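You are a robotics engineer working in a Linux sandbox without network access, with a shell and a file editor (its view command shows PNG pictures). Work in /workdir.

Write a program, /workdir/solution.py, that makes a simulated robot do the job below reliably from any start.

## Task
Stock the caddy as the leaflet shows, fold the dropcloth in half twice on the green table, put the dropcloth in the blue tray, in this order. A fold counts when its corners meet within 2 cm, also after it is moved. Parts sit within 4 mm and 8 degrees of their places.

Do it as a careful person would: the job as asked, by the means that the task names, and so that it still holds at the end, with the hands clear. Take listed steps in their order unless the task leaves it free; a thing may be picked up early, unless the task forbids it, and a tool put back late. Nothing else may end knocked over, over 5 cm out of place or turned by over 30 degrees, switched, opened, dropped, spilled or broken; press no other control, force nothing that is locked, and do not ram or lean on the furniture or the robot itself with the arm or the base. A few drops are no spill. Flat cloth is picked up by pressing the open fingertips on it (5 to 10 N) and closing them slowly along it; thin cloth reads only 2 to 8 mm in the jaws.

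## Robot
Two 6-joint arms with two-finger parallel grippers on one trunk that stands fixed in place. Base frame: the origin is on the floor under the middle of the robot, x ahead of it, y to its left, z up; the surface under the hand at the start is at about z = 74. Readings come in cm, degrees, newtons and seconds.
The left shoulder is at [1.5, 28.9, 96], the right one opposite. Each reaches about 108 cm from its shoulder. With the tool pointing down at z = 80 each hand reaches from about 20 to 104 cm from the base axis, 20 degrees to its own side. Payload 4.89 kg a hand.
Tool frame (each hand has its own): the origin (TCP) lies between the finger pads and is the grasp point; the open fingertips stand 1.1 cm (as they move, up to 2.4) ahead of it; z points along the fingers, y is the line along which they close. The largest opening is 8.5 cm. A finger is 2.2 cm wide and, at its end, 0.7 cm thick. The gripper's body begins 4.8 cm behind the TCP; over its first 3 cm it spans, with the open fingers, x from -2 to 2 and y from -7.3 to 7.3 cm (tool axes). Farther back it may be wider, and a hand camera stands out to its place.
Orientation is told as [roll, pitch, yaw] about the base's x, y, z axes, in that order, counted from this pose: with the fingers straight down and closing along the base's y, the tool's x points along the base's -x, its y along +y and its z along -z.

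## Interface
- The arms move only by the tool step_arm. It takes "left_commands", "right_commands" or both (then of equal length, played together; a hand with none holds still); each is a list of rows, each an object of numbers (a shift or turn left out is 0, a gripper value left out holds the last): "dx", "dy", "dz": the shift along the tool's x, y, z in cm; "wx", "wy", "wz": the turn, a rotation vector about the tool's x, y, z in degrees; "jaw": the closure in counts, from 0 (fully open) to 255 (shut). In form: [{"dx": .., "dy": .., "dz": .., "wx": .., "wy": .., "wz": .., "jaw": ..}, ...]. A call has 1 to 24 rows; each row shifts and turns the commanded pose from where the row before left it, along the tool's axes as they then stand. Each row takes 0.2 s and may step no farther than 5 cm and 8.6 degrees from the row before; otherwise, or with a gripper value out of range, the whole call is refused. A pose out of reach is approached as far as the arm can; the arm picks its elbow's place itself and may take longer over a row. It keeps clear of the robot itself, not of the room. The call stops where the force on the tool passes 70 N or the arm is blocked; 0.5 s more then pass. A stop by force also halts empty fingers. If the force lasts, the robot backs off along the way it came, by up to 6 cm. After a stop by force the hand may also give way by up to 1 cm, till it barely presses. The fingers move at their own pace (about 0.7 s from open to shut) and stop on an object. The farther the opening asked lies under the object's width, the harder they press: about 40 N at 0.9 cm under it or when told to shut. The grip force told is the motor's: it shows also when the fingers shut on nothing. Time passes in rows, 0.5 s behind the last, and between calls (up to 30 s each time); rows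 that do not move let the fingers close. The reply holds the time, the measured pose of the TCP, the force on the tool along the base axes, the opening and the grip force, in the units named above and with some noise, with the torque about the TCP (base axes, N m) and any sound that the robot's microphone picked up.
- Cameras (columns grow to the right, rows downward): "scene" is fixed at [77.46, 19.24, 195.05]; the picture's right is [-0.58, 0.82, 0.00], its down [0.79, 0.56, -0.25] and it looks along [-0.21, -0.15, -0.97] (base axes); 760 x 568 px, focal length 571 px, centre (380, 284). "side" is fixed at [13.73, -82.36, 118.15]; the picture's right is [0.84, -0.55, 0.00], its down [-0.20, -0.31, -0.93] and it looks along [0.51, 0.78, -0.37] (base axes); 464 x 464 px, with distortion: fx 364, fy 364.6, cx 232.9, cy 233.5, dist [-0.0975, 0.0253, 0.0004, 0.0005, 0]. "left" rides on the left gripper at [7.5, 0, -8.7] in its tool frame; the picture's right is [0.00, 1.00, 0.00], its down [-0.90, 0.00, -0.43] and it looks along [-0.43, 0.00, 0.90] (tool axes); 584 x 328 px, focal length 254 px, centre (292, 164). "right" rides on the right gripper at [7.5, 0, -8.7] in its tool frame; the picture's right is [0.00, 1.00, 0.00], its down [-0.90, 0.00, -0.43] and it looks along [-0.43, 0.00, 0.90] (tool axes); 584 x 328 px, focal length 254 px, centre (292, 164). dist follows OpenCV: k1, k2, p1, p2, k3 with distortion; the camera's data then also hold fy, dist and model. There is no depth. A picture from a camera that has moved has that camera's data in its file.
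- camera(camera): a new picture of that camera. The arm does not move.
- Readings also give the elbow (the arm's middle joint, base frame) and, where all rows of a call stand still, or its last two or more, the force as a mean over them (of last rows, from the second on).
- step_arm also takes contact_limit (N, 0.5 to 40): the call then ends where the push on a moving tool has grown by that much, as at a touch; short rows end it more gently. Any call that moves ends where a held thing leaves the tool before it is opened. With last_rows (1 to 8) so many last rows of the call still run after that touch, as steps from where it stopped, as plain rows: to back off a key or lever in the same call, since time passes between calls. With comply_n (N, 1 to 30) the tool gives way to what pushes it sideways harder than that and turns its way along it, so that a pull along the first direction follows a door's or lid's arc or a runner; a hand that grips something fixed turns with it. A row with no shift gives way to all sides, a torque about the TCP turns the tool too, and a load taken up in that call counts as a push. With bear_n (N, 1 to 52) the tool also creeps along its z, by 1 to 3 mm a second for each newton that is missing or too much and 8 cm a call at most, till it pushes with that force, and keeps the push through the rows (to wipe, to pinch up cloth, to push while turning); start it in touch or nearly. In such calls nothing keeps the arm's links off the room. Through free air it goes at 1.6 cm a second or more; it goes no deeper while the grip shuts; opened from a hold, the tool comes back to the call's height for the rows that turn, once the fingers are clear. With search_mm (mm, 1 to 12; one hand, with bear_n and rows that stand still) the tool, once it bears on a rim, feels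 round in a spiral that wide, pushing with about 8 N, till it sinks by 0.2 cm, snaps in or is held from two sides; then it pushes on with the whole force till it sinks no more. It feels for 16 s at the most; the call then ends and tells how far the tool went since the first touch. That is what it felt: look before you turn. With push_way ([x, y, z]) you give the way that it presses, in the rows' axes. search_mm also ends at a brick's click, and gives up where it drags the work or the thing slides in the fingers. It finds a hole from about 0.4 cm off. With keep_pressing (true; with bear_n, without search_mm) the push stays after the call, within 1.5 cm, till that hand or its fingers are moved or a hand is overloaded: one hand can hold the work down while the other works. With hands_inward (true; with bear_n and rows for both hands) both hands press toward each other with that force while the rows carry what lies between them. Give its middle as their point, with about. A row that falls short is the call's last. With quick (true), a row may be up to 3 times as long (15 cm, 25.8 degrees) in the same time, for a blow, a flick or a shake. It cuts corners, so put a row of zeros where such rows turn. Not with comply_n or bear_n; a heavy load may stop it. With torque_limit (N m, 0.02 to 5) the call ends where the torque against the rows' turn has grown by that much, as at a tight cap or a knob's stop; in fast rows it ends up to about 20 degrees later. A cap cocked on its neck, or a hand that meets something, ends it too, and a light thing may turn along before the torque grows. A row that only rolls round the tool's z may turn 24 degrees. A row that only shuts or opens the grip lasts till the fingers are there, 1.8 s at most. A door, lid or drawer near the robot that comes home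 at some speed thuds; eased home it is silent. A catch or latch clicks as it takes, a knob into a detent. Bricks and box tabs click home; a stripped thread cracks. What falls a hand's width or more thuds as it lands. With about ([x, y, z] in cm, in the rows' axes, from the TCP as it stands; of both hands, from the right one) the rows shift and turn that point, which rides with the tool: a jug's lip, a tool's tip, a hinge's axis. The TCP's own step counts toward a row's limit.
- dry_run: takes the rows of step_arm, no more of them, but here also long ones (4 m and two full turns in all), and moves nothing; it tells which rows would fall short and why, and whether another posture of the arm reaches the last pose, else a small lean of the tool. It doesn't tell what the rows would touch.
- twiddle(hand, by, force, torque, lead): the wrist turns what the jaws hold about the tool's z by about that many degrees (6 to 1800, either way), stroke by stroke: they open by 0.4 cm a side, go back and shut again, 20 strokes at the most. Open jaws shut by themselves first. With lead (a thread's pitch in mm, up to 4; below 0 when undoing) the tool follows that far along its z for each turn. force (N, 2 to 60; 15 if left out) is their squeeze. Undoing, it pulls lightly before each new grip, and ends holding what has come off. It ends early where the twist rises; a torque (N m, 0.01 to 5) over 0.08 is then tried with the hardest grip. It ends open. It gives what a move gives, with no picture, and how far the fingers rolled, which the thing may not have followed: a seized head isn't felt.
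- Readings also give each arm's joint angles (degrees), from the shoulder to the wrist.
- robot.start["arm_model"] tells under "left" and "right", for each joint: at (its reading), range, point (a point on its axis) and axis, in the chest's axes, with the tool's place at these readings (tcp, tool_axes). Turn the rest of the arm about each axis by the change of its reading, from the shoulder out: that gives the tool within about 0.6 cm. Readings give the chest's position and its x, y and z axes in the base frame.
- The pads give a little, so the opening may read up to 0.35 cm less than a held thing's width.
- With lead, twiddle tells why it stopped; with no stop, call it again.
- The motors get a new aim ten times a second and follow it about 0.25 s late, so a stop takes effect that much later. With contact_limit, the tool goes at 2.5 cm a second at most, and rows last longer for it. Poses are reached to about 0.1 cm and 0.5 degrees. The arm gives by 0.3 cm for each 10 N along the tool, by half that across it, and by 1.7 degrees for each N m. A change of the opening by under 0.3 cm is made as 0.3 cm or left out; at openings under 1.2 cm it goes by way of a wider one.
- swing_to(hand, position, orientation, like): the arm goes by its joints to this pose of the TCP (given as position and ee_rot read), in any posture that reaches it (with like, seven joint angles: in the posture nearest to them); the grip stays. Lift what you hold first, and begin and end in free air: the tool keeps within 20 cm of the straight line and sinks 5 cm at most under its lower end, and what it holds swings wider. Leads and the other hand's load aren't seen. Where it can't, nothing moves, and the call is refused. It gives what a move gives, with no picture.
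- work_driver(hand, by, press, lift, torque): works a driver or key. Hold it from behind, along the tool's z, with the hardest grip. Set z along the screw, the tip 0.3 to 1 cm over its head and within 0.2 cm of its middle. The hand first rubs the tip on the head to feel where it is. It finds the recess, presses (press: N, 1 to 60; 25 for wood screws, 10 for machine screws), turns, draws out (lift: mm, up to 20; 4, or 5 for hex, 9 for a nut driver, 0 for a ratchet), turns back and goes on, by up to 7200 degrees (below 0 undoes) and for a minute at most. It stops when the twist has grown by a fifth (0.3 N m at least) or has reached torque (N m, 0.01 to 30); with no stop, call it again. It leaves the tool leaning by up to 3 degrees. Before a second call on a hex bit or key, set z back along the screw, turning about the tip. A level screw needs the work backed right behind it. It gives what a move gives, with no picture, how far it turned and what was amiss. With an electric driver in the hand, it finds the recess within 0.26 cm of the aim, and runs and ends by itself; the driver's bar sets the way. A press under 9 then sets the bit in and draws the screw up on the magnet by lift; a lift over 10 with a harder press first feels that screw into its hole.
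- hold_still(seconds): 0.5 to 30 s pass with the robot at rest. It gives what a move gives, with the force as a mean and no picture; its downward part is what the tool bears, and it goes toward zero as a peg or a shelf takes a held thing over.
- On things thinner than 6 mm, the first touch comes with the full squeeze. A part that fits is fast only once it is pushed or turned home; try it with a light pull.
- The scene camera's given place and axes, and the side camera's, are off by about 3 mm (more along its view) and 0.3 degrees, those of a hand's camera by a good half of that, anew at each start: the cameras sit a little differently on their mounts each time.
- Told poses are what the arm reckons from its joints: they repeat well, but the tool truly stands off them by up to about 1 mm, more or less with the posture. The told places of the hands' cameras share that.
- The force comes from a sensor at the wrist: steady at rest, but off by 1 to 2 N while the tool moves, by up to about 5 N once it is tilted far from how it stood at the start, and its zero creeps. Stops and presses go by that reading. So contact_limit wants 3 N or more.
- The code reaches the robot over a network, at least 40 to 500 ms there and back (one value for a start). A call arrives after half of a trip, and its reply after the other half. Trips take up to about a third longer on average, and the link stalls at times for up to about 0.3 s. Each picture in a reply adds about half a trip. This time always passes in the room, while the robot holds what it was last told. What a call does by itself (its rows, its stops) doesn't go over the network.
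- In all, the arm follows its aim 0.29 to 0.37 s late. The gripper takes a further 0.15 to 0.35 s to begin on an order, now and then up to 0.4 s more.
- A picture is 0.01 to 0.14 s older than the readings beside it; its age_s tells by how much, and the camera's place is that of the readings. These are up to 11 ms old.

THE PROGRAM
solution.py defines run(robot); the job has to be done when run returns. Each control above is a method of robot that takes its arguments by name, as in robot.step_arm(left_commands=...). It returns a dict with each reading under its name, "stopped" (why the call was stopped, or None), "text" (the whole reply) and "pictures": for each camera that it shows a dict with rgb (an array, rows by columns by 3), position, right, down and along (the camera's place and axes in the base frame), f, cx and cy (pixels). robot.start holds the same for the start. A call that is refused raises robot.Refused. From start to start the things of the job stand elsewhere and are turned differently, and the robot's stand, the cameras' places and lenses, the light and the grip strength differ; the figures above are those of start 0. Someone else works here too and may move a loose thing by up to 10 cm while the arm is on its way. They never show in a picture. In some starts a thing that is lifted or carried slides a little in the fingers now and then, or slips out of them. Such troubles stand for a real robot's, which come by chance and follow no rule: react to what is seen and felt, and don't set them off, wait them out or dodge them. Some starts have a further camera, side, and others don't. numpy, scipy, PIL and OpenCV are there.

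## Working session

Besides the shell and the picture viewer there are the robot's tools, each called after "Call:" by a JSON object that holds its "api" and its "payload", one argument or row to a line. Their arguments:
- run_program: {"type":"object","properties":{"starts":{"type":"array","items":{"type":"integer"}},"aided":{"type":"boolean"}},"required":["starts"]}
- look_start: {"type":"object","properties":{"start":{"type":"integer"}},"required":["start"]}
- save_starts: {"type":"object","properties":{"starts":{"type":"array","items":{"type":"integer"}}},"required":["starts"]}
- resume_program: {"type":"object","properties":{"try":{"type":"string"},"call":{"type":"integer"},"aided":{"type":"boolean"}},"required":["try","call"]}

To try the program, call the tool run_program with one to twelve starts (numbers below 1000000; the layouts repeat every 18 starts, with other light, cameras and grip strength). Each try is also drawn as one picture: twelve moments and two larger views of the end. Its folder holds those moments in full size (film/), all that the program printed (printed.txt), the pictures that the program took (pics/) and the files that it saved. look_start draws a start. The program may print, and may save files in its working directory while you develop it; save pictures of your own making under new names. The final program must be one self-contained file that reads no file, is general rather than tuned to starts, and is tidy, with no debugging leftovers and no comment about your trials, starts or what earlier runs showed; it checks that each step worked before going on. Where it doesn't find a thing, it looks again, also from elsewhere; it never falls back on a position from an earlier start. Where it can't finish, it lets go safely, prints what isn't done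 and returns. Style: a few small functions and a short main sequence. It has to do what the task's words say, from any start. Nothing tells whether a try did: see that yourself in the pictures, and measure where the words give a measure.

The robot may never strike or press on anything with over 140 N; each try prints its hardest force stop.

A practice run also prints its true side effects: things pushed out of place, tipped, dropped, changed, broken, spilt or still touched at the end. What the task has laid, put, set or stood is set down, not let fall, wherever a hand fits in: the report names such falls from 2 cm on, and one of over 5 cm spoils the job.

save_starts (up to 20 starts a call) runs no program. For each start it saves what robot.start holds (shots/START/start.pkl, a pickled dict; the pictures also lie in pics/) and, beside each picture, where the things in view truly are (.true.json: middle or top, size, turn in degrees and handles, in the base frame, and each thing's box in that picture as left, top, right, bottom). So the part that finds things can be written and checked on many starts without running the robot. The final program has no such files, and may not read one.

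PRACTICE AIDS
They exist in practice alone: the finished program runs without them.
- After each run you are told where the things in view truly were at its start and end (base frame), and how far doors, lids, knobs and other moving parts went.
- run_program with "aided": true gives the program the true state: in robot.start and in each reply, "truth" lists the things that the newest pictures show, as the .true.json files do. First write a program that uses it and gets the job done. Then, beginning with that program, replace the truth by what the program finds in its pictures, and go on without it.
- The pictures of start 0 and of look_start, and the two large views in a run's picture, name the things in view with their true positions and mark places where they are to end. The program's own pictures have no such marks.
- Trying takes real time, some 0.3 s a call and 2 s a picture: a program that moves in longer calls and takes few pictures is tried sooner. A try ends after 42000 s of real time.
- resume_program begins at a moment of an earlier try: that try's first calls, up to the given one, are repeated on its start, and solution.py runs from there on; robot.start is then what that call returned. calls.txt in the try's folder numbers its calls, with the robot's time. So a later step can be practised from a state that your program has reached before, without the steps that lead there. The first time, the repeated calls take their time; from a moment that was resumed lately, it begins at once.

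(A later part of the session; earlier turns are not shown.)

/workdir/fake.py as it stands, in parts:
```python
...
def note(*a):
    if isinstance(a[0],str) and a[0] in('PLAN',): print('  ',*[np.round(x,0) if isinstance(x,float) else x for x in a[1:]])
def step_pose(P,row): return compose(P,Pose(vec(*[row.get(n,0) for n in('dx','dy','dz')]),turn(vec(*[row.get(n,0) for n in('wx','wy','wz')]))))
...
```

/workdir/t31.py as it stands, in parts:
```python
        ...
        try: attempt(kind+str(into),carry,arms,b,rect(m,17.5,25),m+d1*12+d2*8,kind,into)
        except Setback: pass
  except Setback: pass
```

```bash
cd /workdir; sed -i 's/\bdraw(arms/lead(arms/g' src/p6_cloth.py; cat src/p*.py | grep -oE "^(def|class) \w+" | sort | uniq -d; timeout 550 python3 t31.py 2 12 2>&1 | cut -c1-260
```

```text
LAYOUT 2 [ 34. -23.] lane 39.033426214062466
   trailing_plans [array([45.18, 29.92])] -32.0 0.0 (None, None) [array([ 25.  ,   3.03, 134.47])] [array([74.  , 35.  , 91.47])]
trail ok 0 time 21 cpu 0.1
   spreading_plans [array([74., 35.]), array([41.18,  8.67])] 51.0 46.0 (None, None) [array([ 26.02,  38.7 , 117.62]), array([ 25.  ,  -6.8 , 117.47])] [array([64.  , 38.87, 81.47]), array([64.  , -6.8 , 81.47])]
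stretch ok 0 time 19 cpu 0.2
   spreading_plans [array([64. , -6.8]), array([42.09, 10.92])] -44.0 30.0 (None, None) [array([ 28.14,   3.83, 126.47]), array([ 25.47,  32.86, 126.36])] [array([80.53, 10.14, 81.52]), array([77.25, 39.71, 81.47])]
flat ok 0 time 22 cpu 0.3
[[33. 38.]
 [37.  3.]] [ 20.6 -42.9]
   first_fold_plans [array([37.  , 36.18]), array([40.36,  4.96])] 84.0 31.0 (array([47. , 27.5]), array([0., 1.])) [array([ 31.58,  32.4 , 123.58]), array([ 61.76,  31.26, 123.34])] [array([31.3 ,  7.5 , 92.47]), array([62.7 ,  7.5 , 92.47])]
fold1 ok 0 time 20 cpu 0.2
finish ok 0 time 7 cpu 0.0
LAYOUT 12 [ 54. -48.] lane 41.0
   trailing_plans [array([59.9 ,  7.56])] -63.0 0.0 (None, None) [array([ 44.53, -19.25, 134.7 ])] [array([93.4 , 10.22, 91.61])]
trail ok 0 time 21 cpu 0.1
   spreading_plans [array([94., 10.]), array([ 61.18, -16.33])] 51.0 46.0 (None, None) [array([ 36.  ,  15.87, 117.47]), array([ 36.  , -29.87, 117.47])] [array([84.  , 15.87, 81.47]), array([ 84.  , -29.87,  81.47])]
stretch ok 0 time 20 cpu 0.2
   spreading_plans [array([ 84.  , -29.87]), array([ 62.09, -12.15])] -51.0 30.0 (None, None) [array([ 38.94, -14.81, 126.47]), array([ 39.06,  14.81, 126.47])] [array([ 93.69, -14.89,  81.54]), array([93.81, 14.89, 81.5 ])]
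flat ok 0 time 23 cpu 0.4
[[ 50.  18.]
 [ 50. -17.]] [ 40.6 -67.9]
   first_fold_plans [array([53.68, 16.28]), array([ 53.18, -15.12])] 91.0 31.0 (array([61. ,  2.5]), array([0., 1.])) [array([ 45.3 ,   7.5 , 123.47]), array([ 75.78,   6.86, 123.61])] [array([ 45.3 , -17.5 ,  92.47]), array([ 76.7 , -17.5 ,  92.47])]
fold1 ok 0 time 20 cpu 0.2
finish ok 0 time 7 cpu 0.0
   second_fold_plans [array([74.9,  0.7], dtype=float32), array([ 74.9, -20.7], dtype=float32)] 0 21.400002 (array([ 46., -10.], dtype=float32), array([-1.,  0.], dtype=float32)) [array([69.5 ,  0.7 , 84.47]), array([ 69.5 , -20.7 ,  84.47])] [array([58.5 ,  0
fold2 ok 0 time 19 cpu 0.2
   carrying_plans [array([48.19, -0.7 ], dtype=float32)] -69.98404 0.0 (array([ 52.25, -18.5 ]), array([-0.57, -0.82])) [array([ 70.9 ,   8.14, 104.99])] [array([65.74,  0.77, 96.99])]
S0 ok 0 time 25 cpu 0.1
   carrying_plans [array([54.7, -1.1], dtype=float32)] 0.0 0.0 (array([ 61. , -18.5]), array([-0., -1.])) [array([61.  ,  8.5 , 99.47])] [array([61.  , -0.5 , 91.47])]
short0 ok 0 time 23 cpu 0.1
   carrying_plans [array([ 49.55, -10.  ], dtype=float32)] 0.0 0.0 (array([69.75, -6.  ]), array([1., 0.])) [array([50.25, -6.  , 91.97])] [array([59.25, -6.  , 83.97])]
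long0 ok 0 time 22 cpu 0.1
   carrying_plans [array([49.55,  0.7 ], dtype=float32), array([ 49.55, -20.7 ], dtype=float32)] 0.0 21.400002 (array([69.75, -6.  ]), array([1., 0.])) [array([50.25,  4.7 , 91.97]), array([ 50.25, -16.7 ,  91.97])] [array([59.25,  4.7 , 83.97]), array([ 59.25
two0 ok 0 time 20 cpu 0.2
   carrying_plans [array([59.85,  0.7 ], dtype=float32), array([ 59.85, -20.7 ], dtype=float32)] 0.0 21.400002 (array([52.25, -6.  ]), array([-1., -0.])) [array([71.75,  4.7 , 91.97]), array([ 71.75, -16.7 ,  91.97])] [array([62.75,  4.7 , 83.97]), array([ 62.
back0 ok 0 time 20 cpu 0.2
S1 FAILED there is no room to handle the cloth 0 []
short1 FAILED there is no room to handle the cloth 0 []
```

```bash
cd /workdir; sed -i 's/^  except Setback: pass/  except Setback: print(traceback.format_exc()[-500:],R.fails[-2:])/; s/,(.S.,1),(.short.,1)//' t31.py; sed -i "s/if isinstance(a\[0\],str) and a\[0\] in('PLAN',): print/if VERB and isinstance(a[0],str) and a[0] in('PLAN',): print/" fake.py; (timeout 560 python3 t31.py 2 1 3 4 5 6 7 8 0 2>&1 | cut -c1-200 > /tmp/a.txt &  timeout 560 python3 t31.py 9 10 11 13 14 15 16 17 2>&1 | cut -c1-200 > /tmp/b.txt; wait); cat /tmp/a.txt /tmp/b.txt | grep -v -E "ok 0|^ ?\[" 
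```

```text
LAYOUT 2 [ 34. -23.] lane 39.033426214062466
ht(arms.aim[hand], height), step=3)
    ~~~~~~~~~^^^^^^^^^^^^^^^^^^^^^^^^^^^^^^^^^^^^^^^^^^^^^^^^^
  File "/workdir/src/p1_core.py", line 254, in move
    self.go({hand: list(poses)}, **options)
    ~~~~~~~^^^^^^^^^^^^^^^^^^^^^^^^^^^^^^^^
  File "/workdir/src/p1_core.py", line 250, in go
    if not self.follow(ways, **options):
           ~~~~~~~~~~~^^^^^^^^^^^^^^^^^
  File "/workdir/src/p1_core.py", line 223, in follow
    raise Setback("a pose is out of reach")
Setback: a pose is out of reach
LAYOUT 1 [ 54. -23.] lane 41.0
fold1 ok 1 time 21 cpu 0.2
LAYOUT 3 [ 39. -33.] lane 38.21308330334235
flat FAILED there is no room to handle the cloth 0 []
attempt(name,handle,arms,b,spreading_plans(arms,b,Sheet(None,0,0,[Tip(hx+rel,toward(inw),1,0.3)],True),h,True)); let_go_of_cloth(arms,[h]); return p
  File "/workdir/t31.py", line 7, in attempt
    try: r=f(*a); print(name,'ok',len(R.fails),'time',round((R.rows-n)*0.2),'cpu',round(time.process_time()-t-R.cpu,1)); return r
           ~^^^^
  File "/workdir/src/p6_cloth.py", line 255, in handle
    raise Setback("there is no room to handle the cloth")
Setback: there is no room to handle the cloth
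LAYOUT 4 [ 39. -28.] lane 41.0
ht(arms.aim[hand], height), step=3)
    ~~~~~~~~~^^^^^^^^^^^^^^^^^^^^^^^^^^^^^^^^^^^^^^^^^^^^^^^^^
  File "/workdir/src/p1_core.py", line 254, in move
    self.go({hand: list(poses)}, **options)
    ~~~~~~~^^^^^^^^^^^^^^^^^^^^^^^^^^^^^^^^
  File "/workdir/src/p1_core.py", line 250, in go
    if not self.follow(ways, **options):
           ~~~~~~~~~~~^^^^^^^^^^^^^^^^^
  File "/workdir/src/p1_core.py", line 223, in follow
    raise Setback("a pose is out of reach")
Setback: a pose is out of reach
LAYOUT 5 [ 39. -38.] lane 41.0
LAYOUT 6 [ 54. -33.] lane 40.43178336785375
fold1 ok 1 time 20 cpu 0.4
LAYOUT 7 [ 39. -33.] lane 39.735896357337026
LAYOUT 8 [ 49. -33.] lane 40.55443645407991
LAYOUT 0 [ 44. -28.] lane 37.93251392062898
ht(arms.aim[hand], height), step=3)
    ~~~~~~~~~^^^^^^^^^^^^^^^^^^^^^^^^^^^^^^^^^^^^^^^^^^^^^^^^^
  File "/workdir/src/p1_core.py", line 254, in move
    self.go({hand: list(poses)}, **options)
    ~~~~~~~^^^^^^^^^^^^^^^^^^^^^^^^^^^^^^^^
  File "/workdir/src/p1_core.py", line 250, in go
    if not self.follow(ways, **options):
           ~~~~~~~~~~~^^^^^^^^^^^^^^^^^
  File "/workdir/src/p1_core.py", line 223, in follow
    raise Setback("a pose is out of reach")
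Setback: a pose is out of reach
LAYOUT 9 [ 49. -38.] lane 39.457899509478025
LAYOUT 10 [ 54. -38.] lane 37.08589635733703
ht(arms.aim[hand], height), step=3)
    ~~~~~~~~~^^^^^^^^^^^^^^^^^^^^^^^^^^^^^^^^^^^^^^^^^^^^^^^^^
  File "/workdir/src/p1_core.py", line 254, in move
    self.go({hand: list(poses)}, **options)
    ~~~~~~~^^^^^^^^^^^^^^^^^^^^^^^^^^^^^^^^
  File "/workdir/src/p1_core.py", line 250, in go
    if not self.follow(ways, **options):
           ~~~~~~~~~~~^^^^^^^^^^^^^^^^^
  File "/workdir/src/p1_core.py", line 223, in follow
    raise Setback("a pose is out of reach")
Setback: a pose is out of reach
LAYOUT 11 [ 44. -33.] lane 41.0
LAYOUT 13 [ 39. -48.] lane 41.0
LAYOUT 14 [ 49. -33.] lane 41.0
LAYOUT 15 [ 39. -48.] lane 39.98778158824801
LAYOUT 16 [ 44. -38.] lane 41.0
LAYOUT 17 [ 44. -33.] lane 41.0
```

```bash
cd /workdir && ls && wc -l src/*.py x2.py xc.py fake.py t31.py
```

```text
base.py
build.py
dev.py
ds.py
dv.py
err.pkl
fake.py
lay.py
lay2.py
layouts.pkl
mont.py
old_p6_v2.py
old_p6_v3.py
old_p6_v4.py
old_p6_v5.py
pics
plan.py
runs
shots
solution.py
src
start0
t1.py
t10.py
t11.py
t12.py
t13.py
t14.py
t15.py
t16.py
t17.py
t18.py
t19.py
t2.py
t20.py
t21.py
t22.py
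t23.py
t24.py
t25.py
t26.py
t27.py
t28.py
t29.py
t29b.py
t3.py
t30.py
t31.py
t32.py
t33.py
t34.py
t35.py
t36.py
t37.py
t4.py
t5.py
t6.py
t7.py
t8.py
t9.py
v
vis.py
x1.py
x2.py
x3.py
xc.py
  272 src/p1_core.py
  151 src/p2_vision.py
  171 src/p3_parts.py
  354 src/p4_stock.py
  149 src/p5_sheet.py
  460 src/p6_cloth.py
    8 src/p9_main.py
   67 x2.py
   37 xc.py
   70 fake.py
   37 t31.py
 1776 total
```

```bash
cd /workdir && cat src/p1_core.py
```

```text
"""Stock the paint caddy, fold the dropcloth twice and lay it in the blue tray.

Lengths are in cm, angles in degrees and forces in N. Places are in the base frame.
"""
from collections import namedtuple
from itertools import islice, product

import cv2
import numpy as np
from scipy.spatial.transform import Rotation

HANDS = LEFT, RIGHT = "left", "right"
SIDE, OTHER = {LEFT: 1, RIGHT: -1}, {LEFT: RIGHT, RIGHT: LEFT}
SHOULDER = {LEFT: np.array([6.0, 42.0]), RIGHT: np.array([6.0, -42.0])}
TABLE = 74.0
CAMERA_MOUNT = np.array([7.5, 0.0, -8.8])


class Setback(Exception):
    """A step did not work out; it may be tried again."""


class Unfinished(Exception):
    """A step of the job could not be done."""


# ---------------------------------------------------------------- geometry

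Pose = namedtuple("Pose", "place axes")
Solid = namedtuple("Solid", "xy yaw half radius bottom top lean", defaults=[0])


def vec(*values):
    return np.hstack(values).astype(float)


def norm(vectors):
    return np.linalg.norm(vectors, axis=-1)


def unit(vectors):
    return vectors / np.maximum(norm(vectors), 1e-9)[..., None]


def wrap(angle, period=360):
    return (angle + period / 2) % period - period / 2


def heading(direction):
    return np.degrees(np.arctan2(direction[1], direction[0]))


def toward(angle):
    return vec(np.cos(np.radians(angle)), np.sin(np.radians(angle)))


def turn(rotation_vector):
    return Rotation.from_rotvec(rotation_vector, degrees=True).as_matrix()


def spin(yaw):
    return turn([0, 0, yaw])


def tool_axes(yaw=0, pitch=0, roll=0):
    """Axes of a tool that points down at zero angles."""
    return spin(yaw) @ turn([0, pitch, 0]) @ turn([roll, 0, 0]) @ np.diag([-1.0, 1.0, -1.0])


def turn_between(axes, other):
    return Rotation.from_matrix(axes.T @ other).as_rotvec(degrees=True)


def compose(outer, inner):
    return Pose(outer.place + outer.axes @ inner.place, outer.axes @ inner.axes)


def relative(origin, pose):
    return Pose(origin.axes.T @ (pose.place - origin.place), origin.axes.T @ pose.axes)


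def shifted(pose, shift):
    return Pose(pose.place + shift, pose.axes)


def at_height(pose, z):
    return Pose(vec(pose.place[:2], z), pose.axes)


def between(start, end, share):
    return Pose(start.place + (end.place - start.place) * share,
                start.axes @ turn(turn_between(start.axes, end.axes) * share))


def spread_out(pose, points):
    """Points given in a pose's own frame, in the base frame."""
    return pose.place + points @ pose.axes.T


def placed(points, xy, yaw, z=0.0):
    return points @ spin(yaw).T + vec(xy, z)


def gap(points, solids):
    """Distance from each point to the nearest upright rounded box, negative inside one."""
    nearest = np.full(points.shape[:-1], 99.0)
    for solid in solids:
        offset = points[..., :2] - solid.xy - (points[..., 2:] - solid.bottom) * (solid.lean, 0)
        beyond = np.abs(offset @ spin(solid.yaw)[:2, :2]) - solid.half
        side = norm(np.maximum(beyond, 0)) + np.minimum(beyond.max(-1), 0) - solid.radius
        height = np.maximum(points[..., 2] - solid.top, solid.bottom - points[..., 2])
        nearest = np.minimum(nearest, np.maximum(side, height))
    return nearest


def ring(radius, z, x=0.0, y=0.0, count=48):
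    """A level circle as edge pieces, each a point and its neighbour along the edge."""
    angle = np.linspace(0, 2 * np.pi, count, endpoint=False)[:, None] + [0, 0.01]
    return np.stack([x + radius * np.cos(angle), y + radius * np.sin(angle), z + 0 * angle], -1)


def line(start, end, spacing=0.4):
    """A straight edge as edge pieces."""
    start, end = vec(*start), vec(*end)
    count = max(2, round(norm(end - start) / spacing))
    share = np.linspace(0, 1, count + 2)[1:-1, None] + [0, 0.001]
    return start + share[..., None] * (end - start)


def frame(half_x, half_y, z, x=0.0, y=0.0):
    """A level rectangle as edge pieces."""
    corners = [(x + i * half_x, y + j * half_y, z) for i, j in ((1, 1), (-1, 1), (-1, -1), (1, -1))]
    return np.concatenate([line(corners[k - 1], corners[k]) for k in range(4)])


# ---------------------------------------------------------------- the gripper's shape

def fingertip(width):
    """How far the fingertips stand ahead of the TCP at this opening."""
    return float(np.interp(width, [0, 1.8, 3.1, 4.5, 5.8, 7.2, 8.5], [2.47, 2.47, 2.38, 2.24, 1.97, 1.6, 1.13]))


def finger_sections(width):
    """Corners of cross-sections through both fingers, in the tool frame."""
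    tip, inner, knuckle = fingertip(width), width / 2, 6.3 + 0.14 * width
    sections = [(tip, 1.1, inner, inner + 0.75), (tip - 0.7, 1.1, inner, inner + 1.35),
                (tip - 2.2, 1.1, inner, inner + 1.35), (tip - 3.8, 1.1, inner, inner + 1.35),
                (tip - 4.7, 1.9, inner, inner + 3.1), (-4.8, 1.9, 0.7, (inner + 3.1 + knuckle) / 2),
                (-6.7, 1.9, 0, knuckle), (-9.6, 1.9, 0, knuckle)]
    return np.array([[[(x, side * y, z) for x in (-half, half) for y in (near, far)]
                      for z, half, near, far in sections] for side in (-1, 1)])


def hand_points(width):
    """Points on the outside of the gripper, its camera and the wrist, in the tool frame."""
    corners = finger_sections(width).reshape(-1, 4, 3)
    fingers = [(corners[:, i] + corners[:, j]) / 2 for i in range(4) for j in range(i, 4)]
    wrist = [ring(4.3, z, count=12)[:, 0] for z in (-8, -12, -16, -20, -25, -30)]
    camera = list(product((-5.3, 6, 8, 10), (-2.2, 0, 2.2), (-8, -12)))
    return np.concatenate(fingers + wrist + [camera])


def forearm_room(hand, tool, solids):
    """How far the forearm's end keeps from the solids; it comes down low when the tool leans outward."""
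    wrist = tool.place - 24.2 * tool.axes[:, 2]
    out = wrist[:2] - SHOULDER[hand]
    across = vec(toward(heading(out) + SIDE[hand] * np.degrees(np.arcsin(min(1, 13.4 / norm(out)))) + 90), 0)
    joint = wrist - 10 * unit(np.cross(tool.axes[:, 2], across))
    return gap(joint + across * SIDE[hand] * vec(-4, 1, 6, 11, 16)[:, None], solids).min() - 8


# ---------------------------------------------------------------- moving

def row_between(start, end):
    step = vec(relative(start, end).place, turn_between(start.axes, end.axes))
    return dict(zip(("dx", "dy", "dz", "wx", "wy", "wz"), step.tolist()))


def jaw_counts(width):
    return int(np.clip(round((8.52 - width) / 0.0334), 0, 255))


class Arms:
    """Both arms, with the poses they were last told and their latest readings."""

    def __init__(self, robot):
        self.robot, self.reading = robot, robot.start
        self.aim = {hand: self.pose(hand) for hand in (LEFT, RIGHT)}
        self.camera_error = {hand: np.zeros(6) for hand in (LEFT, RIGHT)}

    def pose(self, hand):
        return Pose(vec(*self.reading[hand + "_position"]), tool_axes(*self.reading[hand + "_ee_rot"][::-1]))

    def width(self, hand):
        return self.reading[hand + "_grip_width"]

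    def squeeze(self, hand):
        return self.reading[hand + "_grip_force"]

    def force(self, hand):
        return vec(*self.reading[hand + "_ft_force"])

    def look(self, hand):
        data = self.robot.camera(camera=hand)["pictures"][hand]
        return Picture(data, self.pose(hand), self.width(hand)).correct(self.camera_error[hand])

    def reaches(self, ways):
        """Whether the hands can pass through their lists of poses."""
        rows = {hand + "_commands": [row_between(*pair) for pair in zip([self.aim[hand]] + way, way)]
                for hand, way in ways.items()}
        try:
            return "short" not in self.robot.dry_run(**rows)["text"]
        except self.robot.Refused:
            return False

    def send(self, rows, **options):
        self.reading = self.robot.step_arm(**{hand + "_commands": rows[hand] for hand in rows}, **options)
        note(self.reading, rows, options)

    def follow(self, ways, step=4.5, width=None, **options):
        """Move the hands together through their lists of poses; tells whether they got to the end."""
        if not self.reaches(ways):
            raise Setback("a pose is out of reach")
        tracks = {hand: [self.aim[hand]] for hand in ways}
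        for leg, stride in enumerate(np.broadcast_to(step, len(next(iter(ways.values()))))):
            ends = {hand: (tracks[hand][-1], way[leg]) for hand, way in ways.items()}
            count = 1 + int(max(max(norm(b.place - a.place) / stride, norm(turn_between(a.axes, b.axes)) / 8)
                                for a, b in ends.values()))
            for hand in ways:
                tracks[hand] += [between(*ends[hand], (k + 1) / count) for k in range(count)]
        for first in range(1, len(next(iter(tracks.values()))), 24):
            pieces = {hand: [self.aim[hand]] + track[first:first + 24] for hand, track in tracks.items()}
            jaw = {} if width is None else {"jaw": jaw_counts(width)}
            self.send({hand: [row_between(*pair) | jaw for pair in zip(piece, piece[1:])]
                       for hand, piece in pieces.items()}, **options)
            if not all([self.arrived(hand, piece[-1]) for hand, piece in pieces.items()]):
                return False
        return True

    def arrived(self, hand, aim):
        """Bring the hand's aim up to date after a call, and tell whether the hand got there."""
        pose = self.pose(hand)
        miss = max(norm(pose.place - aim.place), norm(turn_between(pose.axes, aim.axes)) / 4)
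        failed = bool(self.reading["stopped"]) or miss > 1.2
        self.aim[hand] = pose if failed or (miss > 0.2 and norm(self.force(hand)) < 2.5) else aim
        return not failed

    def go(self, ways, **options):
        """Like follow, for moves that nothing should stop."""
        if not self.follow(ways, **options):
            raise Setback(self.reading["stopped"] or "a move fell short")

    def move(self, hand, *poses, **options):
        self.go({hand: list(poses)}, **options)

    def feel(self, hand, *poses, limit=6, step=0.45):
        """Move slowly and stop at a touch; tells whether the way was free."""
        return self.follow({hand: list(poses)}, step=step, contact_limit=limit)

    def grip(self, hands, width):
        self.send({hand: [{"jaw": jaw_counts(width)}] for hand in hands})

    def view(self, hand, eye, yaw=0, pitch=15, width=None):
        """A picture from eye, or from as near to it as the arm reaches."""
        for lean, back in ((0, 0), (12, 0), (24, 2), (24, 8), (36, 14)):
            axes = tool_axes(yaw, pitch - lean)
            pose = Pose(vec(*eye) - (back, 0, 0) - axes @ CAMERA_MOUNT, axes)
            if self.reaches({hand: [pose]}):
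                self.move(hand, pose, width=width)
                break
        return self.look(hand)
```

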